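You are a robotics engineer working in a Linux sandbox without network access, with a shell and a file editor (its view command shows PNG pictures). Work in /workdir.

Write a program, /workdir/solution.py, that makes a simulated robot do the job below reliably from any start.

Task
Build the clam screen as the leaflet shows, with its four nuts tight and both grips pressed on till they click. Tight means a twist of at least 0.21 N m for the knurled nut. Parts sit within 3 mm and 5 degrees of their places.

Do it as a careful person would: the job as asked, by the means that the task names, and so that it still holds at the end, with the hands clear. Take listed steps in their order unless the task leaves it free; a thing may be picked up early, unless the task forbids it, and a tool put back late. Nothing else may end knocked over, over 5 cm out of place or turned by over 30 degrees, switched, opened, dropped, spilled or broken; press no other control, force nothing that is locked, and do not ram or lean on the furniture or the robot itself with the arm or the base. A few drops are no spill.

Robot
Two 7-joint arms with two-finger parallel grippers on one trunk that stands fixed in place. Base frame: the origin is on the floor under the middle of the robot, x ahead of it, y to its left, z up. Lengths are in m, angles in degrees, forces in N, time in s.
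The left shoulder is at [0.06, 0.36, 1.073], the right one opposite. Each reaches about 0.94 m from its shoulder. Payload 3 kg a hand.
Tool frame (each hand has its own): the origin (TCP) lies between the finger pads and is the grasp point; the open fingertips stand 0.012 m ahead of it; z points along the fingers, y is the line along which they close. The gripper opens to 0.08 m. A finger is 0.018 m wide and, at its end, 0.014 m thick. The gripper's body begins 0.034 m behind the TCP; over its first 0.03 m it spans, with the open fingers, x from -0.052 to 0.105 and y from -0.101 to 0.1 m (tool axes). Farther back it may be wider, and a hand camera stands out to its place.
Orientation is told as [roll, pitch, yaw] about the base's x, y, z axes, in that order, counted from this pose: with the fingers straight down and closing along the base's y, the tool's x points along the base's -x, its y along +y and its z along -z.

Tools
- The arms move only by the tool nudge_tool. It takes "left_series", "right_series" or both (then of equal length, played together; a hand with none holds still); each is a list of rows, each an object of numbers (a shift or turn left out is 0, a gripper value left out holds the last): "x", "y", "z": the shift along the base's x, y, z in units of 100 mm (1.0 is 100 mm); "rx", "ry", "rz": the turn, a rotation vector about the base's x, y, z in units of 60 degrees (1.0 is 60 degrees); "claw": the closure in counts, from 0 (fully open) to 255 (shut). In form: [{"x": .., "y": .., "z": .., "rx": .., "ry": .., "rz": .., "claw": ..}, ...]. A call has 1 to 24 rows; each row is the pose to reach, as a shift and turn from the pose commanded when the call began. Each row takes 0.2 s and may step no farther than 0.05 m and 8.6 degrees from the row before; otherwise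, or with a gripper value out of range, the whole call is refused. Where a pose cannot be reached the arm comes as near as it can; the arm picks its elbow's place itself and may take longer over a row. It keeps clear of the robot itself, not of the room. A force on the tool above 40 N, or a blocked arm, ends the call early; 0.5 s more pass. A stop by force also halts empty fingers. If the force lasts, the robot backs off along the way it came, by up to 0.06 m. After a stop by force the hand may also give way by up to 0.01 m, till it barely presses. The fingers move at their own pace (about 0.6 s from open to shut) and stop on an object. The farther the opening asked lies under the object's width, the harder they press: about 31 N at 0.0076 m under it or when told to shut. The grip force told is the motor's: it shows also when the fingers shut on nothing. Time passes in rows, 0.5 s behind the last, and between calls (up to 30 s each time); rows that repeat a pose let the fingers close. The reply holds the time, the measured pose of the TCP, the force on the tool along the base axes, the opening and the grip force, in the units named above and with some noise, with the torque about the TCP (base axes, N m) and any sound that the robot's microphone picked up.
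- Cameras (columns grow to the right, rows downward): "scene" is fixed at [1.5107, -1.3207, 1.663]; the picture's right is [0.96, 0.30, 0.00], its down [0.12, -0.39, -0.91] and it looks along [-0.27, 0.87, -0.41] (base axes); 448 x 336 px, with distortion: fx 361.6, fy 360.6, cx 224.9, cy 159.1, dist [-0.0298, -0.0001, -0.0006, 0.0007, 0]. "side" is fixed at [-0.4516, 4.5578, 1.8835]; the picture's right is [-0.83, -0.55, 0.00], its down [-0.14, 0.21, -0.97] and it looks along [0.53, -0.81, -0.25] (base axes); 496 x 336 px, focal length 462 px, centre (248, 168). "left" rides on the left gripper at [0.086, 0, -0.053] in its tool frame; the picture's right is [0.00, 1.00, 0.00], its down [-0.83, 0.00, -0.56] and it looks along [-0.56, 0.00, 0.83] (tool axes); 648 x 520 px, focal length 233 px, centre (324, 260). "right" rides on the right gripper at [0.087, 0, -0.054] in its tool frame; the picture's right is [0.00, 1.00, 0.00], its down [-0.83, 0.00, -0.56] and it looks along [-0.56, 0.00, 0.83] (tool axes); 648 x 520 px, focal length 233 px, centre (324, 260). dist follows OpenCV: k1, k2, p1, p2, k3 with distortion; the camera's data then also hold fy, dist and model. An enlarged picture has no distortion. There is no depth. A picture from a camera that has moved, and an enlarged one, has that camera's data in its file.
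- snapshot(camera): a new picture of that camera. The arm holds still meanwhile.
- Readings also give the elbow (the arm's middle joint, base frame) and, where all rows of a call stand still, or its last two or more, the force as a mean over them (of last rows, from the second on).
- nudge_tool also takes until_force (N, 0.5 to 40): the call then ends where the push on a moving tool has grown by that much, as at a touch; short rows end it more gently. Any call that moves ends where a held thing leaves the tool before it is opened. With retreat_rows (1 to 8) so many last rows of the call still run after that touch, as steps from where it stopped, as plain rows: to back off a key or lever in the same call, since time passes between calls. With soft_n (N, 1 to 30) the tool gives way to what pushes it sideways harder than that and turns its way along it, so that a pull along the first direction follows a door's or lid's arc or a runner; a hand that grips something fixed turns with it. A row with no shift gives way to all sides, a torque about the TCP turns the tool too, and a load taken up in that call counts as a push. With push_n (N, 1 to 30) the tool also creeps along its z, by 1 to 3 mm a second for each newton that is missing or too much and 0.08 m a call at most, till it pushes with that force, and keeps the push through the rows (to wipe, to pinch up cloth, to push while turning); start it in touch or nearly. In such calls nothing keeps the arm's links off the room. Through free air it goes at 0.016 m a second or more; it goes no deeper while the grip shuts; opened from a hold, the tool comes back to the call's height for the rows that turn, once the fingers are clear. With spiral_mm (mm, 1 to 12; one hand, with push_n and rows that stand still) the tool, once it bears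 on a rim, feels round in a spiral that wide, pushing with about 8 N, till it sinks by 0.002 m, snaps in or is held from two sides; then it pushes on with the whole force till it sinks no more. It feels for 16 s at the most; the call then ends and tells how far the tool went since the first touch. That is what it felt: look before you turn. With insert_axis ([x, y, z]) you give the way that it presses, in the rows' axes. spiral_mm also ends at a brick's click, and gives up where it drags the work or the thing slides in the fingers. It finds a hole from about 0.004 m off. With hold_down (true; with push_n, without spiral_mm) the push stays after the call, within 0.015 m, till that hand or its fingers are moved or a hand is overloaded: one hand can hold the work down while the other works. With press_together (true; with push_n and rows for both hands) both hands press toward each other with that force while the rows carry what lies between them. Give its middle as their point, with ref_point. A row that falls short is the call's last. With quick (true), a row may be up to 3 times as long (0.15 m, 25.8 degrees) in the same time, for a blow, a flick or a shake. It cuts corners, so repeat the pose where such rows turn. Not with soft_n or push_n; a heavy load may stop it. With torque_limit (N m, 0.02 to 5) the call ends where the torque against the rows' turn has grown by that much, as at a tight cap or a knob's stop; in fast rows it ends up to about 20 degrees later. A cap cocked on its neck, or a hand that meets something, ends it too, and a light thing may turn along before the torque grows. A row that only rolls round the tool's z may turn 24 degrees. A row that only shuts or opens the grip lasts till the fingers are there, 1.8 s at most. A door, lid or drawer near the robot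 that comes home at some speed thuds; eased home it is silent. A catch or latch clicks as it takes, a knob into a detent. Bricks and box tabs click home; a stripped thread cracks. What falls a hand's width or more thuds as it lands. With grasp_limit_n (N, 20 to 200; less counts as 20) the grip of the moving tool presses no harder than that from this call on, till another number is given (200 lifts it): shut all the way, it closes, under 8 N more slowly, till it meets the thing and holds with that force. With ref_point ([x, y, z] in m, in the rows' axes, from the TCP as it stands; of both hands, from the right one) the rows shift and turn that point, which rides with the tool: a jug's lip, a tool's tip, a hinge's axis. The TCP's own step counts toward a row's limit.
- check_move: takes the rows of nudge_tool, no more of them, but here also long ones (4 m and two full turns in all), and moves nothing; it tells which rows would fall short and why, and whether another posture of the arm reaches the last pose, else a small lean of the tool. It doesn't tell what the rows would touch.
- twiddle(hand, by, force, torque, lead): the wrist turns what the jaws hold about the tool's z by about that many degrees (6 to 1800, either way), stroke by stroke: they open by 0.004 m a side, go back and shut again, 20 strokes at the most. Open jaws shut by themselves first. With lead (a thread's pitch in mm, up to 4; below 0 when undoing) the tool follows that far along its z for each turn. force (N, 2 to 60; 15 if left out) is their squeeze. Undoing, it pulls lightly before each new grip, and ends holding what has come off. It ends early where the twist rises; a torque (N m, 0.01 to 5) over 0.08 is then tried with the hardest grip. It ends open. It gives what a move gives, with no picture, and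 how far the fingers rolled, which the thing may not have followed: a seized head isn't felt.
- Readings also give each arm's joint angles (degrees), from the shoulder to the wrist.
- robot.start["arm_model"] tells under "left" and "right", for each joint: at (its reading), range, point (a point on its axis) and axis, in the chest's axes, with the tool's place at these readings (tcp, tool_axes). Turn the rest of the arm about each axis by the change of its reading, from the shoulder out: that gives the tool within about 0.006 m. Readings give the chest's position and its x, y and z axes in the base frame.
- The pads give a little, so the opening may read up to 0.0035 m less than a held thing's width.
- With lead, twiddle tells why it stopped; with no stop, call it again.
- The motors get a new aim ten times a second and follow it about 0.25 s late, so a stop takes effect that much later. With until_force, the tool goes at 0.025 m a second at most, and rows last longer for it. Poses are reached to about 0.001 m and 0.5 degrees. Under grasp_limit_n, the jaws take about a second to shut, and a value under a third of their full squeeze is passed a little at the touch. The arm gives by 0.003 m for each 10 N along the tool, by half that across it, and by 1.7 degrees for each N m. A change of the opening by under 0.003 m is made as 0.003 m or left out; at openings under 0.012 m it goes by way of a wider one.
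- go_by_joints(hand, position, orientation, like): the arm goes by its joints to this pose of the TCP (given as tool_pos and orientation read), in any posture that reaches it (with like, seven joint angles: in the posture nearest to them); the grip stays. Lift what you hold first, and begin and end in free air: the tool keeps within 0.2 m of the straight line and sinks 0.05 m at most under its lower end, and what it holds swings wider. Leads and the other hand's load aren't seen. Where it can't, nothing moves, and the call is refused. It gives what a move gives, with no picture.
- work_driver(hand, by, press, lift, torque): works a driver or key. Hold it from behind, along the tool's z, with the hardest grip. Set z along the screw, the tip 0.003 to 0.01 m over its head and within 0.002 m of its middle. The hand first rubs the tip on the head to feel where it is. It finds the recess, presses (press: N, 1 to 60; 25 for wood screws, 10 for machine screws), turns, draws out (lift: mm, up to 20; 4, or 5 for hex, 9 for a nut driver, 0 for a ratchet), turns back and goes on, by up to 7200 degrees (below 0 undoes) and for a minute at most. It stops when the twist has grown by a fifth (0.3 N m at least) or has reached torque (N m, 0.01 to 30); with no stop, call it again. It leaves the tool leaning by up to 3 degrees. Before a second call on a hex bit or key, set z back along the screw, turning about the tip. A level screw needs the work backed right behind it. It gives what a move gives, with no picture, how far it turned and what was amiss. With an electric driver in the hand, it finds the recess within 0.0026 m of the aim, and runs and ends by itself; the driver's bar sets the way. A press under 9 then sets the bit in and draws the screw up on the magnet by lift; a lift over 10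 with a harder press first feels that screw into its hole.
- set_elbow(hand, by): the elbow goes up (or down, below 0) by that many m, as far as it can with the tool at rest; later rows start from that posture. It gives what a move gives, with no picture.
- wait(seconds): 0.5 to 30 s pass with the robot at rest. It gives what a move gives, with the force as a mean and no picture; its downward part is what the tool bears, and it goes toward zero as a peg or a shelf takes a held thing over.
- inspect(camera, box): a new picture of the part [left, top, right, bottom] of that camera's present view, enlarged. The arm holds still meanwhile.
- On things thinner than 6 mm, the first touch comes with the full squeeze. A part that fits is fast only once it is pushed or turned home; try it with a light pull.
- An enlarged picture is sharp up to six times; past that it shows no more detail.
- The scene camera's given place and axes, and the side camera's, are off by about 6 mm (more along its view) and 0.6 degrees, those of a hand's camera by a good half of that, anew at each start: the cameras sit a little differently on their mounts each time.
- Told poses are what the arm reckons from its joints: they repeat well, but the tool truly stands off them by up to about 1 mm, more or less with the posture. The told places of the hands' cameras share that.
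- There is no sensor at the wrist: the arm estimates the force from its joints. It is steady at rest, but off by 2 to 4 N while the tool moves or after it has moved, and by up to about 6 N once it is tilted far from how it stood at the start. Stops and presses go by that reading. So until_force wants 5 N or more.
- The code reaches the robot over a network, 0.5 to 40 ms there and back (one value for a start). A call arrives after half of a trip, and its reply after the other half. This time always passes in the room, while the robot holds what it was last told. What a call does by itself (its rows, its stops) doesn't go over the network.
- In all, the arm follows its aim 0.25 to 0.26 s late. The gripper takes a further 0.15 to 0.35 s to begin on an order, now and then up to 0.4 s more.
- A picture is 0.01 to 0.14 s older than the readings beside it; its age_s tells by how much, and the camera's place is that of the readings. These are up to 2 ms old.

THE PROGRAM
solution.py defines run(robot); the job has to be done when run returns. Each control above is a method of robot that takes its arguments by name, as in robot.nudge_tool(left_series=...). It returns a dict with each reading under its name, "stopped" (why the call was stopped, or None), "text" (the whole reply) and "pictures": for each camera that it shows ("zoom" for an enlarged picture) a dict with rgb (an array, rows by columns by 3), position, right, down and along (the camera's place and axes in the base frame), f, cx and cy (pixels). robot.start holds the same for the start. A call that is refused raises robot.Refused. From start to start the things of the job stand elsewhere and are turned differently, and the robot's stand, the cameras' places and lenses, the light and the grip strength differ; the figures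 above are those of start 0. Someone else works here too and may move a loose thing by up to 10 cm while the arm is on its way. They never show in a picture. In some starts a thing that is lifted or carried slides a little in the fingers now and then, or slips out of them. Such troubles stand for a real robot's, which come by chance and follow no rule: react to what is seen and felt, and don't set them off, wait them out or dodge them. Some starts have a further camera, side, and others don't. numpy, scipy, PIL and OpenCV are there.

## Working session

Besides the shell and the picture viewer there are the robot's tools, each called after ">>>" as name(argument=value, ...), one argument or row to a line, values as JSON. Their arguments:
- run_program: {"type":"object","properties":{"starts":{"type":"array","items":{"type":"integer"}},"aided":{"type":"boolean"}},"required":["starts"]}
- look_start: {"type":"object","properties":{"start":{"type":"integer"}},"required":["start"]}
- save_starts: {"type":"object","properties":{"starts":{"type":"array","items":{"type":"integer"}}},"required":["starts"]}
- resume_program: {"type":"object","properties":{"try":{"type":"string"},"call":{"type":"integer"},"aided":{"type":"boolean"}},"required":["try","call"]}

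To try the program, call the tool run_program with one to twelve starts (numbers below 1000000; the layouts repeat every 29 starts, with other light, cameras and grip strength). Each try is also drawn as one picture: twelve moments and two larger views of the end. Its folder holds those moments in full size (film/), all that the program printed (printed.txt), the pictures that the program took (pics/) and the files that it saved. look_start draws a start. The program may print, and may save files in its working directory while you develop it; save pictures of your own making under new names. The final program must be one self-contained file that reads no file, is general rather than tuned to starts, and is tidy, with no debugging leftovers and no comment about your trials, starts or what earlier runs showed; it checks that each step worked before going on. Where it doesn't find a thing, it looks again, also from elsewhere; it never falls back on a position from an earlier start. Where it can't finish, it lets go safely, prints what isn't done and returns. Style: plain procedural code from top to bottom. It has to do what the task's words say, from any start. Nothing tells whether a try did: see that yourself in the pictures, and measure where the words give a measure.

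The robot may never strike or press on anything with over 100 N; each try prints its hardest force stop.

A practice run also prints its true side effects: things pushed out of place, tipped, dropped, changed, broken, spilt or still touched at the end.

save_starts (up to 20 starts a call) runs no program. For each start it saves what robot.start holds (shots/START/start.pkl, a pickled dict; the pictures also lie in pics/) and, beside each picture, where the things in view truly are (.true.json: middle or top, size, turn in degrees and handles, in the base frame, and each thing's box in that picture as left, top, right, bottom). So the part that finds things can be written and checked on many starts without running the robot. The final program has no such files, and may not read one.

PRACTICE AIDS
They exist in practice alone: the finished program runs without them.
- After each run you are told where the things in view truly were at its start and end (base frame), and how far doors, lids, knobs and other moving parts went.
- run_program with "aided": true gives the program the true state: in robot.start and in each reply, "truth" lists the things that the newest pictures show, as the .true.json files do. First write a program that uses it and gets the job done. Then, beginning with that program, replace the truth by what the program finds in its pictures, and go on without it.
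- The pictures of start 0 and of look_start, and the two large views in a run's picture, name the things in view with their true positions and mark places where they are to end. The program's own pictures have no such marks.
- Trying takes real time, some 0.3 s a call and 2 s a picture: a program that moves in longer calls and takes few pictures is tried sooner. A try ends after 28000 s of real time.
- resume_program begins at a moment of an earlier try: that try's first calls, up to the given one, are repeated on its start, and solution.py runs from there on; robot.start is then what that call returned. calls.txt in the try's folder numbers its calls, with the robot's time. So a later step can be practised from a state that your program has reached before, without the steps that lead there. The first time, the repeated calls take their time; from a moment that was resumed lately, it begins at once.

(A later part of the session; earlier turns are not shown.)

```bash
cd /workdir && cat src/70_handle.py
```

```text
# ---------------------------------------------------------------- getting about

def home(hand):
    return np.array([0.45, 0.42 * SIDE[hand], 1.05]), tool(90 * SIDE[hand])


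def load_points(hand):
    """Points of the hand and of what it holds, in the tool's frame."""
    shapes = [BODY[::3], finger_points(0.08)]
    if S['hold'][hand]:
        length, width, height = SIZE[S['hold'][hand]['kind']]
        box = lattice((-length / 2, length / 2), (-width / 2, width / 2), (-height / 2, height / 2), step=0.03)
        shapes.append(placed(S['hold'][hand], box))
    return np.concatenate(shapes)


def route(hand, stations, step):
    poses, start = [], S['aim'][hand]
    for station in stations:
        if np.linalg.norm(station[0] - start[0]) > 1e-4 or not np.allclose(station[1], start[1], atol=1e-3):
            poses += path(hand, start, station, step)
            start = station
    return poses + [stations[-1]]


def travel(hand, point, axes, width=None):
    """Rises clear of the work, crosses over, drawing the arm in where it must, and comes down to the pose."""
    for other in SIDE:
        if other != hand and np.linalg.norm(point - home(hand)[0]) > 0.001:
            park(other)
    shape = load_points(hand)
    tall = ndimage.maximum_filter(S['ground'], 15) > 0.9
    ends = [S['aim'][hand], (np.array(point, float), axes)]
    near_by = np.linalg.norm(ends[0][0] - ends[1][0]) < 0.15 and angle_between(ends[0][1], ends[1][1]) < 15
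    safe = (0.812 if built('grip') else 0.79) + (0.02 if S['hold'][hand] else 0)
    for pull in (0, 0.05, 0.1, 0.15, 0.2):
        inward = [towards(bearing(hand, p)) * (0 if near_by else np.clip(reach_from(hand, p) - 0.76 + 2 * pull, 0, 0.1 + pull))
                  for p, _ in ends]
        gates = [(p - shift, r) for (p, r), shift in zip(ends, inward)]
        swept = np.array([p + shape @ r.T for p, r in path(hand, *gates, 0.02)])
        if not tall[cell_of(swept)].any():
            break
    level = safe + max(-(shape @ r.T)[:, 2].min() for _, r in path(hand, *gates, 1) + ends)
    stations = [(at_height(p, max(p[2], level)), r) for p, r in (ends[0], *gates, ends[1])] + ends[1:]
    stopped = play({hand: route(hand, stations, 0.03 if S['hold'][hand] else 0.045)}, width)['stopped']
    if stopped:
        raise Trouble(stopped)
    settle(hand)


def park(hand):
    """Takes the hand home, by the joints where its posture is in the way."""
    if np.linalg.norm(S['aim'][hand][0] - home(hand)[0]) < 0.01:
        return
    try:
        travel(hand, *home(hand))
    except Trouble:
        if pose(hand)[0][2] < 0.84 or not repose(hand, *home(hand)):
            raise
    if np.abs(postures(hand, [home(hand)])[0][0] - reading(hand, 'joint angles')).max() > 25:
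        repose(hand, *home(hand))


def survey_views(shift=0.):
    views = []
    for hand in sorted(SIDE, key=lambda hand: -np.linalg.norm(S['aim'][hand][0] - home(hand)[0])):
        for y in (0., 0.34):
            travel(hand, (0.63 + shift, (y + shift) * SIDE[hand], 1.03 - shift / 2), tool(0, 28), 0.08)
            views.append(look(hand))
    return views


def calibrate(hand, marks):
    """Finds how the hand's camera sits on its mount from the holes of the nuts, seen from all round."""
    sign = SIDE[hand]
    plans = []
    for mark in sorted(marks, key=lambda mark: np.linalg.norm(marks - mark, axis=1).sum()):
        poses = []
        for side, pitch, roll, pixel in ((20, 42, 0, (324, 280)), (20, 0, 0, (324, 110)), (60, 0, 25, (450, 260)),
                                         (100, 0, -25, (200, 260)), (130, 30, 0, (324, 130)), (180, -25, 0, (324, 280)),
                                         (180, 0, 0, (324, 110)), (240, 0, 0, (324, 280))):
            axes = tool(bearing(hand, mark) + side * sign, pitch, roll * sign)
            point = eye_pose(mark, axes, 0.1, pixel)[0]
            ray = eye_pose(mark, axes, 1.1, pixel)[0] - point
            poses.append((point + ray * max(0.06, (0.84 - point[2]) / ray[2]), axes))
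        plans.append([p for p, slack in zip(poses, postures(hand, poses)[1]) if slack > 5 and p[0][0] < 0.82])
    sights = []
    for point, axes in max(plans, key=len):
        travel(hand, point, axes)
        view = look(hand)
        for i, mark in enumerate(marks):
            if in_sight(view, mark + lattice((-0.02, 0.02), (-0.02, 0.02), (0, 0), step=0.02)[None]).all():
                found = hole_at(view, mark, 0.014)
                if found is not None and np.linalg.norm(found - view['eye']) < 0.35:
                    sights.append((view, i, project(view, found), np.linalg.norm(found - view['eye']) / view['f']))

    def misses(x):
        places = marks + np.c_[x[7:].reshape(-1, 2), np.zeros(len(marks))]
        seen = [(project(mounted(view, x), places[i]) - pixel) * scale / 0.0003 for view, i, pixel, scale in sights]
        return np.concatenate(seen + [x / np.r_[[0.005] * 3, [0.01] * 3, 0.002, [0.02] * (len(x) - 7)]])

    result = least_squares(misses, np.zeros(7 + 2 * len(marks)), loss='soft_l1', x_scale=1e-3)
    doubt = np.sqrt(np.diag(np.linalg.inv(result.jac.T @ result.jac)))  #D
    e = np.hypot(*result.fun[:2 * len(sights)].reshape(-1, 2).T) * 0.3  #D
    note('cal', hand, [len(p) for p in plans], len(sights), (result.x[:3] * 1000).round(1), np.degrees(result.x[3:6]).round(2), 'dz %.1f' % (result.x[6] * 1000), 'res %.2f %.2f' % (np.median(e), e.max()), 'sd', (doubt[:7] * 1000).round(1))  #D
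    S['mount'][hand], S['sag'][hand] = result.x[:6], result.x[6]
    S['aim'][hand] = pose(hand)


# ---------------------------------------------------------------- taking and setting down

def close_views(hand, part, point, axes):
    """Pictures from beside and from above a grasp, where the hand then stays.

    A fallen nut, and the near end of a strip, are first seen from straight above.
    """
    above = point + UP * 0.085
    aside = unit(at_height(axes[:, 1], 0)) * 0.07
    behind = above - at_height(axes[:, 2], 0) * 0.06
    poses = [(min(behind + aside, behind - aside, key=lambda p: reach_from(hand, p)), axes), (above, axes)]
    if part['kind'] in ('blue', 'red', *FALLEN):
        ends = placed(part, np.outer((1, -1), (0.1 * (part['kind'] not in FALLEN), 0, 0)))
        mark = ends[reach_from(hand, ends).argmin()]
        overhead = [eye_pose(mark, tool(bearing(hand, mark) + 20 * SIDE[hand], pitch), 0.2) for pitch in (35, 15)]
        poses = [spot for spot, slack in zip(overhead, postures(hand, overhead)[1]) if slack > 15][:1] + poses
    views = []
    for spot in poses:
        travel(hand, *spot, 0.08)
        views.append(look(hand))
    return views


def refit(views, part):
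    """The part as close views show it; one that is about at the table's height rests on it."""
    if part['kind'] in TILT:
        part = fit_lie(views, part, 0.03 if part['kind'] in FALLEN else 0.012)
    if part['kind'] in FALLEN:
        return part
    if part['kind'] in ('blue', 'tipped'):
        found = fit_notched(views, part, 0.007)
    elif part['kind'] == 'grip':
        found = fit_grip(views, part, 0.006)
    else:
        found = fit(views, part, 0.007, (0.003, 0.1) if part['kind'] == 'nut' else (0.02, 5))
    rest = {'nut': 0.729, 'grip': 0.732, 'tipped': 0.731}.get(found['kind'], 0)
    if abs(found['at'][2] - rest) < 0.004:
        found = fit(views, dict(found, at=at_height(found['at'], rest)), 0.003, (0.00002, 0.1))
    if part['kind'] != 'nut' or views[-1]['tool'][1][2, 2] > -0.95:
        return resting(found)
    hole = hole_at(views[-1], found['at'] + UP * 0.009, 0.003)
    return dict(found, seen=found['seen'] * (found['miss'] < 0.8)) if hole is None else dict(found, at=hole - UP * 0.009)


def take(hand, part, hold):
    """Looks closely at a loose part, grips it and checks the grip; False if it lies otherwise than planned."""
    views = close_views(hand, part, *tool_pose(part, hold))
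    found = refit(views, part)
    note('take', hand, brief(part), '->', brief(found), errors(found), 'hold', hold['at'], hold['opening'], hold['cost'])  #D
    if found['seen'] < 0.45:
        S['tried'].append((hand, *tool_pose(part, hold)))
        raise Trouble('a %s is not where it was seen' % NAME[part['kind']])
    if found['kind'] == 'blue' and not notches_up(views, found):
        raise Trouble('a notched strip lies upside down')
    planned, planned_axes = tool_pose(part, hold)
    part.update(found)
    point, axes = tool_pose(part, hold)
    change = max(np.linalg.norm(point - planned) / 0.012, angle_between(axes, planned_axes) / 9)
    fits = np.isfinite(strain(hand, [(point, axes)], heights(things(but=part)), hold['opening'])[0])
    if part['kind'] != hold['kind'] or change > (2.5 if fits else 1):
        return False
    S['tried'].append((hand, point, axes))
    move(hand, point + UP * 0.03, axes, hold['opening'], step=0.015)
    if advance(hand, point, step=0.005, until_force=9) and pose(hand)[0][2] > point[2] + 0.003:
        raise Trouble('the fingers do not get round the %s' % NAME[part['kind']])
    S['loose'] = [other for other in S['loose'] if other is not part]
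    S['hold'][hand] = levelled(hold)
    S['origin'][hand] = carried(hand)
    set_jaws(hand, 0)
    show(hand, 'gripped')  #D
    check_hold(hand)
    return True


def check_hold(hand):
    if abs(reading(hand, 'gripper_width') + 0.001 - S['hold'][hand]['width']) > 0.004:
        raise Trouble('the fingers do not hold the %s' % NAME[S['hold'][hand]['kind']])


def lift(hand):
    move(hand, S['aim'][hand][0] + UP * 0.02, step=0.005)
    check_hold(hand)


def let_go(hand, play_room):
    set_jaws(hand, min(reading(hand, 'gripper_width') + 0.001 + play_room, 0.08))
    S['hold'][hand] = None
    move(hand, S['aim'][hand][0] + UP * 0.04, step=0.02)


def carry(hand, goal):
    """Carries what the hand holds to a free place and lowers it there."""
    point, axes = tool_pose(goal, S['hold'][hand])
    travel(hand, point + UP * 0.035, axes)
    if reading(hand, 'gripper_width') < 0.002:
        raise Trouble('the %s has left the fingers' % NAME[goal['kind']])
    advance(hand, point + UP * 0.0005, step=0.004, until_force=7)
    show(hand, 'set')  #D


def set_down(hand, goal):
    carry(hand, goal)
    S['loose'].append(goal.get('after', goal))
    let_go(hand, 0.012)


def stand_up(strip):
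    """Lays a tipped strip across the frame, rolled so far that it sinks onto its base as the fingers open."""
    goals = []
    for sign in [np.sign(seat['at'][1]) for seat in S['seats'] if seat['kind'] == 'blue' and not seat['filled']]:
        flat = S['frame']['axes'] @ spin(90 - 90 * sign)
        edge, axes = placed(S['frame'], (0, 0.062 * sign, 0.01)), flat @ turn([math.radians(42), 0, 0])
        goals.append(dict(kind='tipped', at=edge + axes @ (0, 0.008, 0.011), axes=axes,
                          after=dict(kind='blue', at=edge + flat @ (0, -0.011, 0.008), axes=flat)))
    top = heights(things(but=strip))
    cost, hold, goal, hand = min([(*best_way(hand, ways_to_take(hand, strip, False), goals, top), hand) for hand in SIDE],
                                 key=lambda plan: plan[0])
    if not np.isfinite(cost):
        raise Trouble('a notched strip cannot be stood up')
    note('standup', cost, hand, brief(goal), hold['at'])  #D
    if take(hand, strip, hold):
        lift(hand)
        S['tried'].append((hand, *tool_pose(goal, hold)))
        carry(hand, goal)
        look(hand)  #D
        for width in (0.025, 0.04, 0.06):
            set_jaws(hand, width)
        S['hold'][hand] = None
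        look(hand)  #D
        move(hand, S['aim'][hand][0] - S['aim'][hand][1][:, 2] * 0.05, step=0.01)
        S['loose'].append(goal['after'])


def shift_part(part, users, keep_out):
    """Moves a small part to a free spot, handy for the first of the arms `users` that it can; False if there is no way."""
    top = heights(things(but=part))
    ways = {hand: ways_to_take(hand, part, False)[:30:3] for hand in SIDE if reach_from(hand, part['at']) < 0.89}
    for user in users:
        plans = [(*best_way(hand, ways[hand], shift_goals(part, hand, user, top, keep_out), top), hand) for hand in ways]
        cost, hold, goal, hand = min(plans, key=lambda plan: plan[0], default=(np.inf,) * 4)
        if np.isfinite(cost):
            note('shift', user, cost, brief(goal), goal['after']['kind'])  #D
            if take(hand, part, hold):
                lift(hand)
                set_down(hand, goal)
            return True
    return False


def drag_frame(first, last, grips):
    """Takes a post of the frame in each hand and slides it from one place to the other."""
    for hand in SIDE:
        park(hand)
    starts = {hand: (ends[0], axes) for hand, (ends, axes) in grips.items()}
    together({hand: (point + UP * 0.1, axes) for hand, (point, axes) in starts.items()}, 0.04, 0.08)
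    frame = fit([look(hand) for hand in SIDE], S['frame'], 0.006, rims=frame_rims())
    note('drag', brief(S['frame']), brief(frame), last)  #D
    if frame['seen'] < 0.35 or apart(frame, S['frame']) > 0.006:
        raise Trouble('the frame is not where it was seen')
    posts = {hand: (point - S['frame']['at']) @ S['frame']['axes'] for hand, (point, _) in starts.items()}
    first = np.r_[frame['at'][:2], first[2] + wrap(heading(frame['axes'][:, 0]) - first[2])]

    def poses_at(place, rise):
        frame = make_frame(place, rise)
        return {hand: (placed(frame, posts[hand]), starts[hand][1]) for hand in SIDE}

    together(poses_at(first, 0.04), 0.015, 0.026)
    together(poses_at(first, 0), 0.005, until_force=10)
    play({hand: [S['aim'][hand]] * 4 for hand in SIDE}, 0)
    for hand in SIDE: show(hand, 'post')  #D
    if not all(0.002 < reading(hand, 'gripper_width') < 0.011 for hand in SIDE):
        raise Trouble('the fingers missed a post of the frame')
    count = 3 + int((np.hypot(*(last - first)[:2]) + 0.003 * abs(last[2] - first[2])) / 0.009)
    way = [poses_at(first, 0.004)] * 2 + [poses_at(place, 0.004) for place in np.linspace(first, last, count)]
    way += [poses_at(last, 0.002), poses_at(last, 0)]
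    stopped = play({hand: [poses[hand] for poses in way] for hand in SIDE})['stopped']
    for hand in SIDE: show(hand, 'dragged')  #D
    if stopped:
        raise Trouble(stopped)
    play({hand: [S['aim'][hand]] * 4 for hand in SIDE}, 0.026)
    together(poses_at(last, 0.1), 0.03)
    S['frame'] = make_frame(last)
    S['frame'] = fit([look(hand) for hand in SIDE], S['frame'], 0.008, rims=frame_rims())
    note('dragged', brief(S['frame']))  #D
    together({hand: home(hand) for hand in SIDE}, 0.045)


def together(goals, step, width=None, **options):
    series = {hand: path(hand, S['aim'][hand], goal, step) for hand, goal in goals.items()}
    count = max(map(len, series.values())) + 1
    series = {hand: poses + poses[-1:] * (count - len(poses)) for hand, poses in series.items()}
    stopped = play(series, width, **options)['stopped']
    if stopped:
        raise Trouble(stopped)


def bring_frame():
    """Slides the frame to where the arms can work on it, clearing its way first; tells whether anything was moved."""
    for count in range(12):
        start = place_of(S['frame'])
        way = plan_slide() if stretch(start[None])[0] > 0.775 else None
        if way is None:
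            return count > 0
        swept = np.any([footprint(make_frame(place), 0.012) for place in way], 0)
        in_way = [part for part in filter(movable, S['loose']) if (footprint(part, 0) & swept).any()]
        if in_way:
            in_way.sort(key=lambda part: -part['at'][1])
            part = next((part for part in in_way if any(ways_to_take(hand, part, False) for hand in SIDE)), in_way[0])
            middle = np.median([other['at'][1] for other in loose(part['kind'])])
            users = ['left', 'right'] if part['at'][1] > middle else ['right', 'left']
            part['stuck'] = not shift_part(part, users, ndimage.binary_dilation(swept, iterations=3))
            continue
        for last in way[:3:-4]:
            grips = abs(last[2] - start[2]) < 50 and plan_drag(start, last)
            if grips:
                drag_frame(start, last, grips)
                break
        else:
            raise Trouble('the hands cannot get at the frame')
    return True
```

```bash
cd /workdir && cat src/80_build.py src/90_run.py
```

```text
# ---------------------------------------------------------------- building

def make_seats():
    """The places of all parts in the order of the leaflet, in the frame's own axes."""
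    seats = [make_part('blue', 0, v, 0.018, 0) for v in (-0.085, 0.085)]
    seats += [make_part('bar', 0.033 * i, 0, 0.022, 90) for i in range(-3, 4)]
    seats += [make_part('red', 0, v, 0.0305, 0) for v in (-0.085, 0.085)]
    seats += [make_part('nut', u, v, 0.044, 0) for u, v, _, _ in STUDS]
    seats += [dict(kind='grip', at=np.array([u, v, 0.040]), axes=turn([0, math.pi / 2, 0])) for u, v, _, _ in PEGS]
    return [dict(seat, filled=False, fast=seat['kind'] not in ('nut', 'grip')) for seat in seats]


def seat_goal(seat, yaw, rise=0.):
    """The seat in the room, with its part turned and raised."""
    goal = on_frame(seat)
    return dict(goal, at=goal['at'] + UP * rise, axes=spin(yaw) @ goal['axes'], yaw=yaw)


def urgency(part):
    """1 for a loose part that lies on the frame, -1 for one that lies under another part, else 0."""
    ground = footprint(part, -0.002)
    if any((ground & footprint(other, -0.002)).any() for other in S['loose'] if other['at'][2] > part['at'][2]):
        return -1
    return int((ground & footprint(S['frame'], 0)).any())


def plan_part(seat):
    """The most urgent and easiest (cost, hold, goal, hand, part) for filling a seat."""
    kind = seat['kind']
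    goals = [seat_goal(seat, yaw, 0.008 * (kind == 'grip')) for yaw in range(0, 360, 20 if kind in ('nut', 'grip') else 180)]
    plans = [(np.inf, None, None, None, None)]
    for part in loose(kind):
        top = heights(things(but=part))
        for hand in SIDE:
            if reach_from(hand, part['at']) < 0.95:
                cost, hold, goal = best_way(hand, ways_to_take(hand, part, True)[:24 if kind == 'nut' else 200], goals, top)
                plans.append((cost - 20 * urgency(part), hold, goal, hand, part))
    return min(plans, key=lambda plan: plan[0])


def sight_held(hand, view):
    """Notes where a held strip or nut really sits in the fingers, and masks the held part in the view."""
    check_hold(hand)
    hold, (point, axes) = S['hold'][hand], view['tool']
    if hold['kind'] in ('blue', 'red'):
        part = fit([view], carried(hand), 0.008, (0.01, 6), strip_rims(hold['kind']), 0.003)
        note('held', brief(part), 'shift', ((part['at'] - carried(hand)['at']) @ axes * 1000).round(2), Rotation.from_matrix(axes.T @ part['axes'] @ carried(hand)['axes'].T @ axes).as_rotvec(degrees=True).round(2))  #D
        if part['seen'] > 0.45 and np.linalg.norm((point - part['at']) @ part['axes'] - hold['tcp']) < 0.0055:
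            S['hold'][hand] = dict(hold, at=(part['at'] - point) @ axes, axes=axes.T @ part['axes'])
    elif hold['kind'] == 'nut':
        depths = np.arange(0, 0.03, 0.0005)
        probes = point + np.array([[(0.0125, y, z) for z in depths] for y in (-0.0055, 0.0055)]) @ axes.T
        middle = depths[(sample(view, layer(view, ('brass',)), probes).max(0) > 0.5).argmin()] - 0.0035
        note('nut depth %.1f' % (middle * 1000))  #D
        if middle > hold['at'][2] + 0.0025:
            S['hold'][hand] = dict(hold, at=at_height(hold['at'], middle))
    note('carried', hold['kind'], errors(carried(hand)), 'w', reading(hand, 'gripper_width'), reading(hand, 'grasp_force'))  #D
    view['hidden'] = [corners(carried(hand))]


def sight_frame(views):
    before = make_frame(place_of(S['frame']))
    frame = fit(views, before, 0.005, (0.00002, 0.01), frame_rims(), 0.0015)
    note('frame', brief(frame), errors(frame))  #D
    if frame['seen'] < 0.35 or apart(frame, before) > 0.008:
        raise Trouble('the frame is not where it was seen')
    S['frame'] = frame


def hover(hand, goal):
    """Goes to the pose over the frame that goal() gives, measuring the frame and any held part on the way."""
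    point, axes = goal()
    kind = S['hold'][hand] and S['hold'][hand]['kind']
    back = at_height(axes[:, 0] * 0.04 * (kind in ('blue', 'red')) - axes[:, 2] * 0.05, 0.02)
    sides = sorted([unit(at_height(axes[:, 1], 0)) * sign * 0.045 for sign in (1, -1)],
                   key=lambda side: np.linalg.norm(point + side - S['frame']['at']))
    offsets = [back + side for side in sides] + [UP * 0.02 + side for side in sides] + [UP * 0.02]
    if kind in ('nut', 'grip'):
        coming = at_height(S['aim'][hand][0] - point, 0)
        offsets.insert(0, UP * 0.02 + coming * 0.045 / max(np.linalg.norm(coming), 0.045))
    within = postures(hand, [(point + offset, axes) for offset in offsets])[1] > 4
    views = []
    for offset in (offsets[within.argmax() if within.any() else -1], 0):
        point, axes = goal()
        travel(hand, point + offset, axes)
        views.append(dict(look(hand), hidden=[]))
        if kind:
            sight_held(hand, views[-1])
        views[-1]['hidden'] += [corners(on_frame(seat)) for seat in built('bar', 'nut', 'grip')]
    sight_frame(views)
    move(hand, *goal())


def circle_down(hand, point, axes, depth, radius):
    """Sinks in small circles, a strip swinging its far end too, so that the held part finds its post or notch."""
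    hold = S['hold'][hand]
    strip = hold['kind'] in ('blue', 'red')
    pivot = axes @ max(placed(hold, [(0.135, 0, 0), (-0.135, 0, 0)]), key=lambda hole: hole[0]) * strip
    poses = []
    for i in range(1, 25):
        swing = spin(0.55 * math.sin(i * math.pi / 6) * strip)
        poses.append((point + pivot - swing @ pivot + towards(45 * i) * radius - UP * depth * i / 24, swing @ axes))
    return play({hand: poses}, until_force=13)['stopped']


def put_in(hand, seat, yaw):
    """Lowers the held part into its seat, a nut as far as its thread and a grip part of the way, and lets go."""
    def pose_over(rise):
        return tool_pose(seat_goal(seat, yaw, rise), S['hold'][hand])

    # Heights over the seat: where the part meets its stud, notch or peg, how far it is lowered, and how far it must get.
    entry, end, enough = {'blue': (0.039, -0.001, 0.003), 'red': (0.023, -0.001, 0.003), 'bar': (0.010, 0, 0.0045),
                          'nut': (0.014, 0.004, 0.0095), 'grip': (0.023, 0.008, 0.013)}[seat['kind']]
    clear = 0.795 - corners(on_frame(seat))[:, 2].min()
    S['tried'].append((hand, *pose_over(0)))
    for radius in (0.0008, 0.0013, 0.0018):
        hover(hand, lambda: pose_over(clear))
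        if not advance(hand, *pose_over(entry + 0.001), step=0.005, until_force=12):
            show(hand, 'entry')  #D
            circle_down(hand, *pose_over(entry + 0.001), 0.007, radius)
            note('felt %.1f' % ((pose(hand)[0][2] - pose_over(0)[0][2]) * 1000), reading(hand, 'contact_force'), bool(S['reading']['stopped']))  #D
            advance(hand, *pose_over(end), step=0.003, until_force=8)
        note('down %.1f' % ((pose(hand)[0][2] - pose_over(0)[0][2]) * 1000), reading(hand, 'contact_force'), bool(S['reading']['stopped']))  #D
        check_hold(hand)
        if pose(hand)[0][2] - pose_over(0)[0][2] < enough:
            break
        move(hand, at_height(pose(hand)[0], pose_over(clear + 0.02)[0][2]), step=0.005)
    else:
        raise Trouble('a %s does not go into its seat' % NAME[seat['kind']])
    seat['filled'] = True
    S['tried'] = []
    if seat['kind'] == 'nut':
        set_jaws(hand, 0.042)
        S['hold'][hand] = None
        screw_down(hand, seat)
    elif seat['kind'] == 'grip':
        let_go(hand, 0.02)
    else:
        let_go(hand, 0.007)
        seat['filled'] = is_seated([look(hand)], seat)
        if not seat['filled']:
            raise Trouble('a %s is not seen in its seat' % NAME[seat['kind']])


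def draw_rack(hand):
    """Where bars lie beyond reach, draws their rack a little nearer by the bar just gripped; tells whether it did."""
    start = carried(hand)['at']
    others = [reach_from(hand, bar['at']) for bar in loose('bar') if np.linalg.norm(bar['at'] - start) < 0.3]
    if len(others) < 2 or max(others) < 0.852 or S['drawn']:
        return False
    S['drawn'] = True
    shift = towards(bearing(hand, start)) * -min(max(others) - 0.83, 0.042)
    move(hand, S['aim'][hand][0] + shift, step=0.003, until_force=20)
    show(hand, 'drawn')  #D
    S['origin'][hand] = carried(hand)
    move(hand, S['aim'][hand][0] + towards(bearing(hand, start)) * 0.001)
    return True


def fill(seat):
    """Brings a part to its seat or, where none can be brought as things lie, makes that possible."""
    _, hold, goal, hand, part = plan_part(seat)
    kind = seat['kind']
    if hand:
        note('plan', _, hand, brief(part), brief(goal), np.degrees(split(hand, *tool_pose(part, hold))[0]).round())  #D
        if take(hand, part, hold):
            drawn = kind == 'bar' and draw_rack(hand)
            lift(hand)
            put_in(hand, seat, goal['yaw'])
            if drawn:
                take_stock(survey_views())
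    elif not loose(kind):
        raise Trouble('a %s is not in sight' % NAME[kind])
    elif not bring_frame():
        users = sorted(SIDE, key=lambda hand: reach_from(hand, on_frame(seat)['at']))
        parts = sorted(loose(kind), key=lambda part: reach_from(users[0], part['at'])) if kind in ('nut', 'grip') else []
        if not any(shift_part(part, users, footprint(S['frame'], 0.03)) for part in parts):
            raise Trouble('the hands cannot get at a %s' % NAME[kind])


def right_nut(nut):
    """Takes a fallen nut one step nearer to standing upright or, seeing no way to, looks at it more closely."""
    hands = sorted(SIDE, key=lambda hand: reach_from(hand, nut['at']))
    if not shift_part(nut, hands, footprint(S['frame'], 0.03)):
        axes = tool(bearing(hands[0], nut['at']) + 30 * SIDE[hands[0]], 25)
        nut.update(refit(close_views(hands[0], nut, nut['at'], axes), nut))


# ---------------------------------------------------------------- making fast

def reach_for(seat, rise, width):
    """Brings the handier hand, pointing down, over a nut or grip on the frame; returns the hand."""
    point = on_frame(seat)['at'] + UP * rise
    top = heights(S['loose'] + [S['frame']] + [on_frame(other) for other in built() if other is not seat])
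    options = []
    for hand in SIDE:
        poses = [(point, tool(bearing(hand, point) + side * SIDE[hand])) for side in range(45, 240, 15)]
        costs = strain(hand, poses, top, width) + reach_from(hand, point)
        options += [(cost, hand, axes) for cost, (_, axes) in zip(costs, poses)]
    cost, hand, axes = min(options, key=lambda option: option[0])
    if not np.isfinite(cost):
        raise Trouble('the hands cannot get at a %s on the frame' % NAME[seat['kind']])
    travel(hand, point + UP * 0.07, axes, width)
    S['tried'].append((hand, point, axes))
    hover(hand, lambda: (on_frame(seat)['at'] + UP * (rise + 0.05), axes))
    return hand


def screw_down(hand, seat):
    """Runs down and tightens the nut between the open fingers, keeping their tips well above the clamp strip."""
    level = on_frame(seat)['at'][2]
    for _ in range(7):
        move(hand, at_height(S['aim'][hand][0], level + 0.011), step=0.005)
        snug = act('twiddle', hand=hand, by=1800, lead=1.0, torque=TIGHT)['stopped']
        S['aim'][hand] = pose(hand)
        show(hand, 'twiddle')  #D
        if reading(hand, 'gripper_width') < 0.03:
            raise Trouble('a nut is not between the fingers')
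        unwind(hand)
        if snug and tighten(hand, at_height(S['aim'][hand][0], level + 0.008)):
            seat['fast'] = True
            move(hand, S['aim'][hand][0] + UP * 0.04, step=0.02)
            return
    raise Trouble('a nut does not get tight')


def tighten(hand, point):
    """Turns a snug nut on with the hardest grip till the pads slip; tells whether the twist is then a tight nut's."""
    start = tool(bearing(hand, point) + 135 * SIDE[hand] + 30)
    felt = []
    for limit in [{}] * 4 + [dict(torque_limit=TIGHT)] * 3:
        move(hand, point, start, 0.042)
        if abs(set_jaws(hand, 0) - SIZE['nut'][0]) > 0.004:
            raise Trouble('a nut is not between the fingers')
        force = reading(hand, 'grasp_force')  #D
        felt.append(bool(play({hand: [(point, spin(-8 * i) @ start) for i in range(1, 7)]}, **limit)['stopped']))
        set_jaws(hand, 0.042)
    look(hand); note('twists', force, felt, [t['yaw'] for t in _T['truth'] if t['name'] == 'knurled nut' and np.linalg.norm(t['centre'] - point) < 0.02])  #D
    return sum(felt[4:]) >= 2


def press_home(seat):
    """Presses the grip that stands on its peg with the fingertips till it clicks."""
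    hand = reach_for(seat, 0.045, 0)
    head = on_frame(seat)['at'] + UP * 0.044
    move(hand, head + UP * 0.028, step=0.01, until_force=12)
    touched = advance(hand, head - UP * 0.006, step=0.003, until_force=6)
    note('touch %.1f' % ((pose(hand)[0][2] - head[2]) * 1000), touched, S['sounds'][-60:])  #D
    seat['filled'] = bool(touched)
    for push in (24, 30, 30) if touched else ():
        play({hand: [S['aim'][hand]] * 12}, push_n=push)
        note('pressed %.1f' % ((pose(hand)[0][2] - head[2]) * 1000), reading(hand, 'contact_force'))  #D
        seat['fast'] = S['sounds'].count('snap') > sum(other['fast'] for other in built('grip'))
        if seat['fast']:
            break
    move(hand, head + UP * 0.04, step=0.02)
    settle(hand)
    if not seat['fast']:
        raise Trouble('a grip does not click home')


def fasten(seat):
    if seat['kind'] == 'grip':
        press_home(seat)
    else:
        hand = reach_for(seat, 0.011, 0.042)
        move(hand, on_frame(seat)['at'] + UP * 0.011, step=0.005, until_force=9)
        screw_down(hand, seat)


# ---------------------------------------------------------------- the job

def get_ready(shift):
    """Raises the hands, learns the table and calibrates the hands' cameras."""
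    together({hand: home(hand) for hand in SIDE}, 0.045, 0.08)
    views = survey_views(shift)
    for view in views[::2]:
        learn_table(view)
    S['top'] = table_top(views)
    marks = [at_height(nut['at'], 0.738) for nut in find_nuts(views, S['top'] > 0) if nut['seen'] > 0.3]
    if not marks:
        raise Trouble('no nut is in sight')
    for hand in reversed(SIDE):
        calibrate(hand, np.array(marks))
    views = [mounted(view) for view in views]
    S['top'] = table_top(views)
    take_stock(views)


def put_back(hand):
    """Sets what the hand holds down where it came from or, if it cannot get there, gently on what lies below."""
    try:
        carry(hand, S['origin'][hand])
    except Trouble:
        if reading(hand, 'gripper_width') > 0.002:
            if not S['top'][cell_of(carried(hand)['at'])]:
                raise
            with contextlib.suppress(Trouble):
                advance(hand, at_height(pose(hand)[0], TABLE), step=0.004, until_force=7)
    let_go(hand, 0.012)


def free_hands():
    """Puts back what a hand still holds, and takes the hands out of the work."""
    for hand in SIDE:
        S['aim'][hand] = pose(hand)
    act('wait', seconds=1)
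    for hand in SIDE:
        if S['hold'][hand] and reading(hand, 'gripper_width') > 0.002:
            put_back(hand)
        S['hold'][hand] = None
        if pose(hand)[0][2] < 0.82:
            let_go(hand, 0.007)
        unwind(hand)
    for hand in SIDE:
        park(hand)


def build():
    """Takes the leaflet's next step until none is left."""
    idle = 0
    while next_seat():
        seat, count = next_seat(), len(built())
        if seat['filled']:
            fasten(seat)
            continue
        if not built():
            bring_frame()
        if loose('tipped') and 1 not in map(urgency, loose('blue')):
            stand_up(loose('tipped')[0])
        elif loose(*FALLEN):
            right_nut(loose(*FALLEN)[0])
        else:
            fill(seat)
        idle = idle + 1 if len(built()) == count else 0
        if idle > 8:
            raise Trouble('the work does not advance')
        if not idle and len(built(seat['kind'])) == NEEDED[seat['kind']]: checkpoint(seat['kind'])  #D


def run(robot):
    S.update(robot=robot, reading=robot.start, sounds='', usual={}, seats=make_seats(), loose=[], tried=[], origin={},
             ground=np.full(GRID.shape[:2], TABLE), mount={hand: np.zeros(6) for hand in SIDE},
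             sag=dict.fromkeys(SIDE, 0.), hold=dict.fromkeys(SIDE), drawn=False)
    S['aim'] = {hand: pose(hand) for hand in SIDE}
    work()  #D
def work():  #D
    robot = S['robot']  #D
    setbacks = []
    while next_seat() and setbacks.count(len(built())) < 6:
        shift = (0, -0.03, -0.055, 0.03)[len(setbacks) % 4]
        try:
            if 'frame' in S:
                free_hands()
                take_stock(survey_views(shift))
            else:
                get_ready(shift)
            checkpoint('stock%d' % len(setbacks))  #D
            build()
        except (Trouble, robot.Refused, ValueError, cv2.error) as trouble:
            note('TROUBLE', trouble, where())  #D
            print('Looking again:', str(trouble).split(';')[0])
            setbacks.append(len(built()))
    for _ in range(3):
        try:
            free_hands()
            break
        except (Trouble, robot.Refused) as trouble:
            print('The hands are not clear yet:', trouble)
    left = [NAME[seat['kind']] for seat in S['seats'] if not (seat['filled'] and seat['fast'])]
    print('Not in place or not fast: %s.' % ', '.join(left) if left else 'The screen is built.')
```

```bash
cd /workdir && cat dev.py e10.py st.py t52.py t53.py t44.py ls.sh sg.sh; ls tries 2>/dev/null | tail -30; ls
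```

```text
import pickle,sys,traceback
_LOGF=open('log.txt','w'); _VIEWS=[]; _T={'truth':[],'n':0}
np.set_printoptions(precision=4,suppress=True,linewidth=250)
_NAME={'leaning':'knurled nut','on edge':'knurled nut','upturned':'knurled nut','tipped':'notched strip','frame':'screen frame','blue':'notched strip','red':'clamp strip','bar':'screen bar','nut':'knurled nut','grip':'hand grip'}
def note(*a):
    _LOGF.write('[%d c%d %.0fs] '%(len(_VIEWS),_T['n'],S['reading']['time_s'])+' '.join('%.4g'%x if isinstance(x,float) else str(x) for x in a)+'\n'); _LOGF.flush()
def watch(name,r):
    _T['n']+=1
    if name=='snapshot': _T['truth']=r.get('truth') or []
    if r.get('stopped') and not any(k in r['stopped'] for k in ('as much as was asked','torque asked','left the','torque grew','twist')): note('!! STOP',[f.name for f in traceback.extract_stack()[-6:-3]],r['stopped'][:200])
    for l in r['text'].splitlines():
        if l.startswith('heard') or 'left the' in l or 'slip' in l: note('!!',name,l[:200])
def where():
    return ' < '.join(f.name for f in traceback.extract_tb(sys.exc_info()[2])[:0:-1])
def errors(p):
    c=[t for t in _T['truth'] if t['name']==_NAME[p['kind']]]
    if not c: return '-'
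    t=min(c,key=lambda t:np.linalg.norm(t['centre']-p['at']));e=(np.array(t['centre'])-p['at'])*1000
    if p['kind']=='frame': e[2]=0
    if np.abs(e).max()>40: return 'X'
    dy=wrap(t['yaw']+(90 if p['kind']=='bar' else 0)-heading(p['axes'][:,0]),180)
    return 'E%.0f,%.0f,%.0f'%tuple(e)+('' if p['kind']=='nut' else ' y%.0f'%dy)+' t%d'%t['tilt']
def extra(r):
    std=('time_s','left_','right_','chest','left joints','right joints','truth','stopped')
    return ' | '.join(l for l in r['text'].split('\n') if not l.startswith(std))[:260]
def show(h,tag=''):
    r=S['reading']; d=(pose(h)[0]-S['aim'][h][0])*1000
    note(tag,h[0],pose(h)[0],'off',d.round(1),'F',r[h+'_contact_force'],'T',r[h+'_wrist_torque'],'w',r[h+'_gripper_width'],r[h+'_grasp_force'],(r['stopped'] or '')[:90],extra(r))
def brief(p):
    return '%s %s y%.2f t%.1f%s'%(p['kind'],p['at'],heading(p['axes'][:,0]),np.degrees(np.arcsin(np.clip(p['axes'][2,0],-1,1))),' seen %.2f miss %.2f'%(p['seen'],p.get('miss',0)) if 'seen' in p else '')+(' other %.2f'%p['other'] if 'other' in p else '')
def keep(v):
    v={k:x for k,x in v.items() if k not in('layers','rgb')}|{'png':cv2.imencode('.png',v['rgb'],[cv2.IMWRITE_PNG_COMPRESSION,1])[1],'truth':_T['truth'],'held':S['hold'][v['hand']],'frame':S.get('frame'),'filled':[s['filled'] for s in S['seats']]}
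    _VIEWS.append(v)
def dump(name='state'):
    pickle.dump({k:v for k,v in S.items() if k!='robot'},open(name+'.pkl','wb'))
def checkpoint(name):
    note('CHECKPOINT',name); dump(name)
def restore(robot,path):
    S.update(pickle.load(open(path,'rb'))); S['robot']=robot; S['reading']=robot.start if 'left_tool_pos' in robot.start else S['reading']
def guarded(f):
    def run(robot):
        try: f(robot)
        except Exception: note(traceback.format_exc()); print(traceback.format_exc()[-300:])
        finally: note('END'); dump(); pickle.dump(_VIEWS,open('views.pkl','wb'))
    return run
def print(*a):
    if not str(a[0]).startswith('Looking'): sys.stdout.write(' '.join(map(str,a))[:int(400 if 'Error' in str(a[0]) else 60)]+'\n')
class Stop(Exception): pass
_cp=checkpoint
def checkpoint(name):
    _cp(name)
    if name=='red': raise Stop()
def top_view(tag):
    try:
        h='left' if S['frame']['at'][1]>0 else 'right'
        travel(h,*eye_pose(at_height(S['frame']['at'],0.75),tool(0,35),0.24),0.08); v=look(h); note('TOP',tag)
    except Trouble as t: note('TROUBLE top',t)
def drops():
    rng=np.random.default_rng(int(abs(S['frame']['at'][0])*1e5)); used=[]
    for nut in list(loose('nut')):
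        try:
            for _ in range(2):
                ways=[(h,hand) for hand in SIDE for h in ways_to_take(hand,nut,True)[:1]]
                if not ways: break
                hold,hand=min(ways,key=lambda w:w[0]['cost'])
                if not take(hand,nut,hold): continue
                lift(hand)
                for _ in range(200):
                    q=placed(S['frame'],(rng.uniform(-0.145,0.145),rng.uniform(-0.07,0.07),0))
                    if reach_from(hand,q)<0.75 and all(np.linalg.norm(q-u)>0.06 for u in used): break
                used.append(q); q=at_height(q,0.825); d=unit(at_height(q-S['aim'][hand][0],0))
                travel(hand,q-d*0.06,S['aim'][hand][1])
                advance(hand,q+d*0.01,width=0.045,step=0.015); set_jaws(hand,0.06); S['hold'][hand]=None; act('wait',seconds=2)
                note('!! DROP'); break
        except Trouble as t:
            note('TROUBLE',t,where()); free_hands(); take_stock(survey_views())
    top_view('dropped'); _cp('dropped')
def recover():
    for k in range(6):
        try:
            free_hands(); take_stock(survey_views((0,-0.03,-0.055,0.03)[k%4]))
            note('LOOSE',[brief(p) for p in loose(*TILT)]); _cp('again%d'%k); moved=0
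            for nut in [p for p in loose(*TILT) if footprint(S['frame'],0.005)[cell_of(p['at'])]]:
                for i in range(4):
                    if not any(p is nut for p in S['loose']): moved+=1; break
                    right_nut(nut)
                else: note('STUCK',brief(nut),errors(nut))
            if not moved and k: break
        except (Trouble,S['robot'].Refused) as t:
            note('TROUBLE',t,where())
    free_hands(); top_view('end')
    print('done',len(loose(*TILT)),sum(footprint(S['frame'],0.005)[cell_of(p['at'])] for p in loose(*TILT)))
def _exp(robot):
    try: _run(robot)
    except Stop: pass
    drops(); recover()
_run=run
run=guarded(_exp)
import pickle,glob,numpy as np,cv2,os
from ds import grid
def lib():
    g={}
    exec(''.join(open(f).read() for f in sorted(glob.glob('/workdir/src/*.py'))),g); return g
def state(run):
    return pickle.load(open(glob.glob(f'/workdir/runs/{run}{"" if "start" in run else "*"}/state.pkl')[0],'rb'))
def rect(g,v,origin,ex,ey,nx,ny,res,tick=0.005):
    a=(np.arange(nx)-nx/2+.5)*res;b=(np.arange(ny)-ny/2+.5)*res
    P=np.array(origin)+a[None,:,None]*np.array(ex)-b[:,None,None]*np.array(ey)
    im=g['sample'](v,v['rgb'],P).copy()
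    im=np.clip(255*(im/255.)**0.8,0,255).astype(np.uint8)
    for i in range(-100,101):
        for j in range(-100,101):
            x=int(nx/2+i*tick/res);y=int(ny/2-j*tick/res)
            if 0<=x<nx and 0<=y<ny: im[y,x]=(0,255,0);
            if i==0 and j==0: cv2.drawMarker(im,(x,y),(255,0,0),cv2.MARKER_CROSS,9)
    return im
def views(run):
    V=pickle.load(open(glob.glob(f'/workdir/runs/{run}{"" if "start" in run else "*"}/views.pkl')[0],'rb'))
    class L(list):
        def __getitem__(s,i):
            if isinstance(i,slice): return [s[k] for k in range(*i.indices(len(s)))]
            v=list.__getitem__(s,i);return dict(v,rgb=cv2.imdecode(v['png'],1),layers={})
    return L(V)
class R: start=pickle.load(open('/workdir/shots/0/start.pkl','rb'))
def setup(run,name='state'):
    g=lib();g['S'].update(pickle.load(open(glob.glob(f'/workdir/runs/{run}{"" if "start" in run else "*"}/{name}.pkl')[0],'rb')));g['S']['robot']=R
    np.set_printoptions(precision=4,suppress=True,linewidth=200)
    g['note']=print;g['brief']=lambda p:'%s %s y%.2f t%.1f%s'%(p['kind'],p['at'],g['heading'](p['axes'][:,0]),np.degrees(np.arcsin(p['axes'][2,0])),' seen %.2f miss %.2f'%(p['seen'],p.get('miss',0)) if 'seen' in p else '')
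    return g,g['S'],views(run)
def overlay(g,v,part,rims=None,span=0.0015,z=2,im=None):
    im=cv2.resize(v['rgb'],None,fx=z,fy=z,interpolation=cv2.INTER_CUBIC) if im is None else im
    for rim,m in rims or [(g['rim_of'](part['kind']),(g['MATERIAL'][part['kind']],))]:
        l,e,n,gr,mass=g['edge_marks'](v,g['layer'](v,m),part,rim,span)
        for a,b,c in zip(g['project'](v,g['placed'](part,l))*z,g['project'](v,e)*z,mass):
            cv2.circle(im,tuple(int(x) for x in a),3,(0,255,0),1)
            if c>0.3: cv2.circle(im,tuple(int(x) for x in b),1,(255,255,0),-1)
    return im
def inhand(g,v,hold):
    p,a=v['tool'];return dict(hold,at=p+a@hold['at'],axes=a@hold['axes'])
from st import *
import time,sys
g,S,V=setup(sys.argv[1],*sys.argv[2:3])
g['take']=lambda h,p,hold:print('take',h,hold['tcp'],hold['opening'],hold['cost'],g['split'](h,*g['tool_pose'](p,hold)))
for p in g['loose'](*g['TILT']):
    t=time.time(); print(g['brief'](p),{h:len(g['ways_to_take'](h,p,False)) for h in g['SIDE']})
    print(g['shift_part'](p,sorted(g['SIDE'],key=lambda h:g['reach_from'](h,p['at'])),g['footprint'](S['frame'],0.03)),'%.1fs'%(time.time()-t))
from st import *
import re,sys
ims=[]
for run in sorted(glob.glob('runs/%s*'%sys.argv[1])):
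    run=run[5:]; g,S,V=setup(run)
    for m in re.finditer(r'\[(\d+) c\d+ \d+s\] TOP (\w+)',open('runs/%s/log.txt'%run).read()):
        if m[2]!=sys.argv[2]: continue
        v=V[int(m[1])-1]; f=S['frame']
        a=(np.arange(400)-199.5)*0.00085;b=(np.arange(250)-124.5)*0.00085
        sg=np.sign(f['axes'][1,0])
        P=at=f['at']+[0,0,0.025]-a[None,:,None]*f['axes'][:,0]*sg+b[:,None,None]*f['axes'][:,1]*sg
        im=g['sample'](v,v['rgb'],P).copy(); cv2.putText(im,run[-3:],(4,18),0,0.6,(255,255,255),2); ims.append(im)
while len(ims)%3: ims.append(ims[0]*0)
cv2.imwrite('v/a.png',np.vstack([np.hstack(ims[i:i+3]) for i in range(0,len(ims),3)])[:,:,::-1])
from st import *
import re,sys
from multiprocessing import Pool
def one(run):
    out=[]
    try: g,S,V=setup(run)
    except Exception as e: return []
    notes=[]; g['note']=lambda *a:notes.append(a)
    for m in re.finditer(r'\[(\d+) c\d+ \d+s\] take \w+ (nut|leaning|on edge|upturned) \[([^\]]*)\] y(\S+) .*-> (nut|leaning|on edge|upturned) \[([^\]]*)\] y(\S+) t(\S+) seen (\S+) .* (t\d+|X|-) hold',open('runs/%s/log.txt'%run).read()):
        n=int(m[1]); p=g['make_part'](m[2],*map(float,m[3].split()),float(m[4]))
        vs=V[n-(3 if m[2]!='nut' else 2):n]
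        vs=[v for v in vs if v['hand']==vs[-1]['hand'] and np.linalg.norm(v['tool'][0]-p['at'])<0.25]
        f=g['fit_lie'](vs,p,0.03 if m[2]!='nut' else 0.012)
        out.append((run,n,m[10],m[5],f['kind'],notes[-1][1]))
    return out
runs=[r[5:] for p in sys.argv[1:] for r in sorted(glob.glob('runs/%s*'%p)) if os.path.exists(r+'/views.pkl')]
with Pool(4) as P: res=[x for o in P.map(one,runs) for x in o]
cls=lambda t: '?' if t[0]!='t' else min({'nut':0,'leaning':41,'on edge':90,'upturned':180}.items(),key=lambda k:abs(k[1]-int(t[1:])))[0]
from collections import Counter
print(Counter((cls(r[2]),r[3],r[4]) for r in res))
for r in res:
    if r[3]!=r[4] or cls(r[2]) not in ('?',r[4]): print(r)
#!/bin/bash
python3 lg.py $1 2500 | sed 's/|[LR]ba@[0-9]* *//g; s/|sh@[0-9]* //g; s/!heard: snap!/S/g; s/|[LR]nu@[0-9]* [3-7]\.[0-9] tw tw tw T /N/g; s/|[LR]gr@[0-9]* [0-9.]* t-*[0-9.]* S p-*[0-9.]* /G/g; s/|[LR][br][le]@[0-9]*  /s/g; s/! [0-9]* ([a-z]* hand): the held thing left t[a-z]*! <<stopped in row [0-9]* ([a-z]* hand): the held[a-z ]*/<<DROP/g' | cut -c1-${2:-700}
#!/bin/bash
# sg.sh run from to [width]: log lines between two view counts
awk -v a=$2 -v b=$3 '{n=substr($1,2)+0; if($1~/^\[/ && n>=a && n<=b && $4!="CHECKPOINT") print}' /workdir/runs/$1/log.txt | sed 's/ s\]/]/; s/head pan.*//; s/  */ /g' | cut -c1-${4:-230}
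__pycache__
base.py
cal0.py
dev.py
dn.py
dr.py
ds.py
e1.py
e10.py
e2.py
e3.py
e4.py
e5.py
e6.py
e7.py
e8.py
e9.py
ed.py
fin.sh
final_v8.py
kin.py
lg.py
ls.sh
mk.sh
mont.py
nl.py
off.py
p1.py
p2.py
p3.py
p4.py
p5.py
p6.py
p7.py
pics
pv.py
quiet.py
runs
sg.sh
shots
solution.py
src
src_v1
src_v2
src_v3
src_v4
src_v4pre
src_v5
src_v6
src_v7
src_v8
st.py
start0
t1.py
t10.py
t11.py
t12.py
t13.py
t14.py
t15.py
t16.py
t17.py
t18.py
t19.py
t2.py
t20.py
t21.py
t22.py
t23.py
t24.py
t25.py
t26.py
t27.py
t28.py
t29.py
t3.py
t30.py
t31.py
t32.py
t33.py
t34.py
t35.py
t4.py
t40.py
t41.py
t42.py
t43.py
t44.py
t45.py
t46.py
t47.py
t48.py
t49.py
t5.py
t50.py
t51.py
t52.py
t53.py
t6.py
t7.py
t8.py
t9.py
tb.py
truths.py
tv.py
tw.py
v
```

```bash
cd /workdir && python3 t53.py 039 dropped && ls runs | tail -12 && for r in runs/039*; do echo $r; grep -m1 LOOSE $r/log.txt | cut -c1-420; done
```

```text
038_start653
038_start654
038_start655
038_start657
039_start635
039_start639
039_start650
039_start651
039_start652
039_start653
039_start655
039_start657
runs/039_start635
[104 c422 752s] LOOSE ['upturned [0.5863 0.0862 0.749 ] y0.00 t-0.0 seen 0.80 miss 0.00', 'upturned [0.5922 0.2435 0.729 ] y0.00 t-0.0 seen 0.79 miss 0.00']
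runs/039_start639
[103 c421 754s] LOOSE ['leaning [0.6321 0.0136 0.7591] y88.00 t0.0 seen 0.82 miss 0.00', 'leaning [ 0.6085 -0.0148  0.7591] y-48.00 t0.0 seen 0.78 miss 0.00', 'leaning [ 0.6958 -0.1203  0.7511] y-0.00 t-0.0 seen 0.75 miss 0.00', 'leaning [ 0.6159 -0.1178  0.7511] y-80.00 t-0.0 seen 0.64 miss 0.00']
runs/039_start650
[109 c441 822s] LOOSE ['upturned [ 0.6487 -0.1925  0.757 ] y-0.00 t-0.0 seen 0.84 miss 0.00', 'leaning [ 0.6303 -0.1391  0.7591] y-88.00 t-0.0 seen 0.74 miss 0.00', 'on edge [0.5722 0.0589 0.7335] y-88.00 t0.0 seen 0.38 miss 0.00']
runs/039_start651
[112 c449 826s] LOOSE ['leaning [ 0.6421 -0.0714  0.7591] y-88.00 t0.0 seen 0.76 miss 0.00', 'leaning [ 0.708  -0.0373  0.7591] y88.00 t-0.0 seen 0.75 miss 0.00', 'leaning [ 0.6159 -0.0402  0.7591] y-80.00 t-0.0 seen 0.74 miss 0.00', 'leaning [0.6112 0.1234 0.7511] y96.00 t0.0 seen 0.57 miss 0.00']
runs/039_start652
[102 c394 708s] LOOSE ['leaning [ 0.6677 -0.1135  0.7591] y-0.00 t0.0 seen 0.86 miss 0.00', 'upturned [0.6687 0.0176 0.767 ] y-0.00 t0.0 seen 0.84 miss 0.00', 'nut [ 0.8684 -0.2178  0.729 ] y0.00 t0.0 seen 0.83 miss 0.00', 'upturned [0.6021 0.0871 0.749 ] y-0.00 t0.0 seen 0.66 miss 0.00']
runs/039_start653
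[115 c447 832s] LOOSE ['nut [ 0.5522 -0.2433  0.729 ] y-0.00 t-0.0 seen 0.81 miss 0.00', 'leaning [ 0.625  -0.0186  0.7591] y-0.00 t0.0 seen 0.80 miss 0.00', 'upturned [ 0.5997 -0.0256  0.767 ] y0.00 t0.0 seen 0.77 miss 0.00', 'leaning [0.6235 0.1454 0.7511] y96.00 t-0.0 seen 0.73 miss 0.00']
runs/039_start655
[105 c412 740s] LOOSE ['on edge [ 0.6184 -0.5497  0.7335] y88.00 t-0.0 seen 0.84 miss 0.00', 'upturned [ 0.635 -0.047  0.767] y-0.00 t0.0 seen 0.71 miss 0.00', 'leaning [ 0.6002 -0.0479  0.7591] y160.00 t0.0 seen 0.58 miss 0.00', 'nut [0.6552 0.1012 0.729 ] y0.00 t-0.0 seen 0.55 miss 0.00']
runs/039_start657
[111 c452 838s] LOOSE ['upturned [ 0.5962 -0.1115  0.767 ] y0.00 t0.0 seen 0.87 miss 0.00', 'on edge [ 0.5795 -0.143   0.7615] y0.00 t-0.0 seen 0.78 miss 0.00']
```

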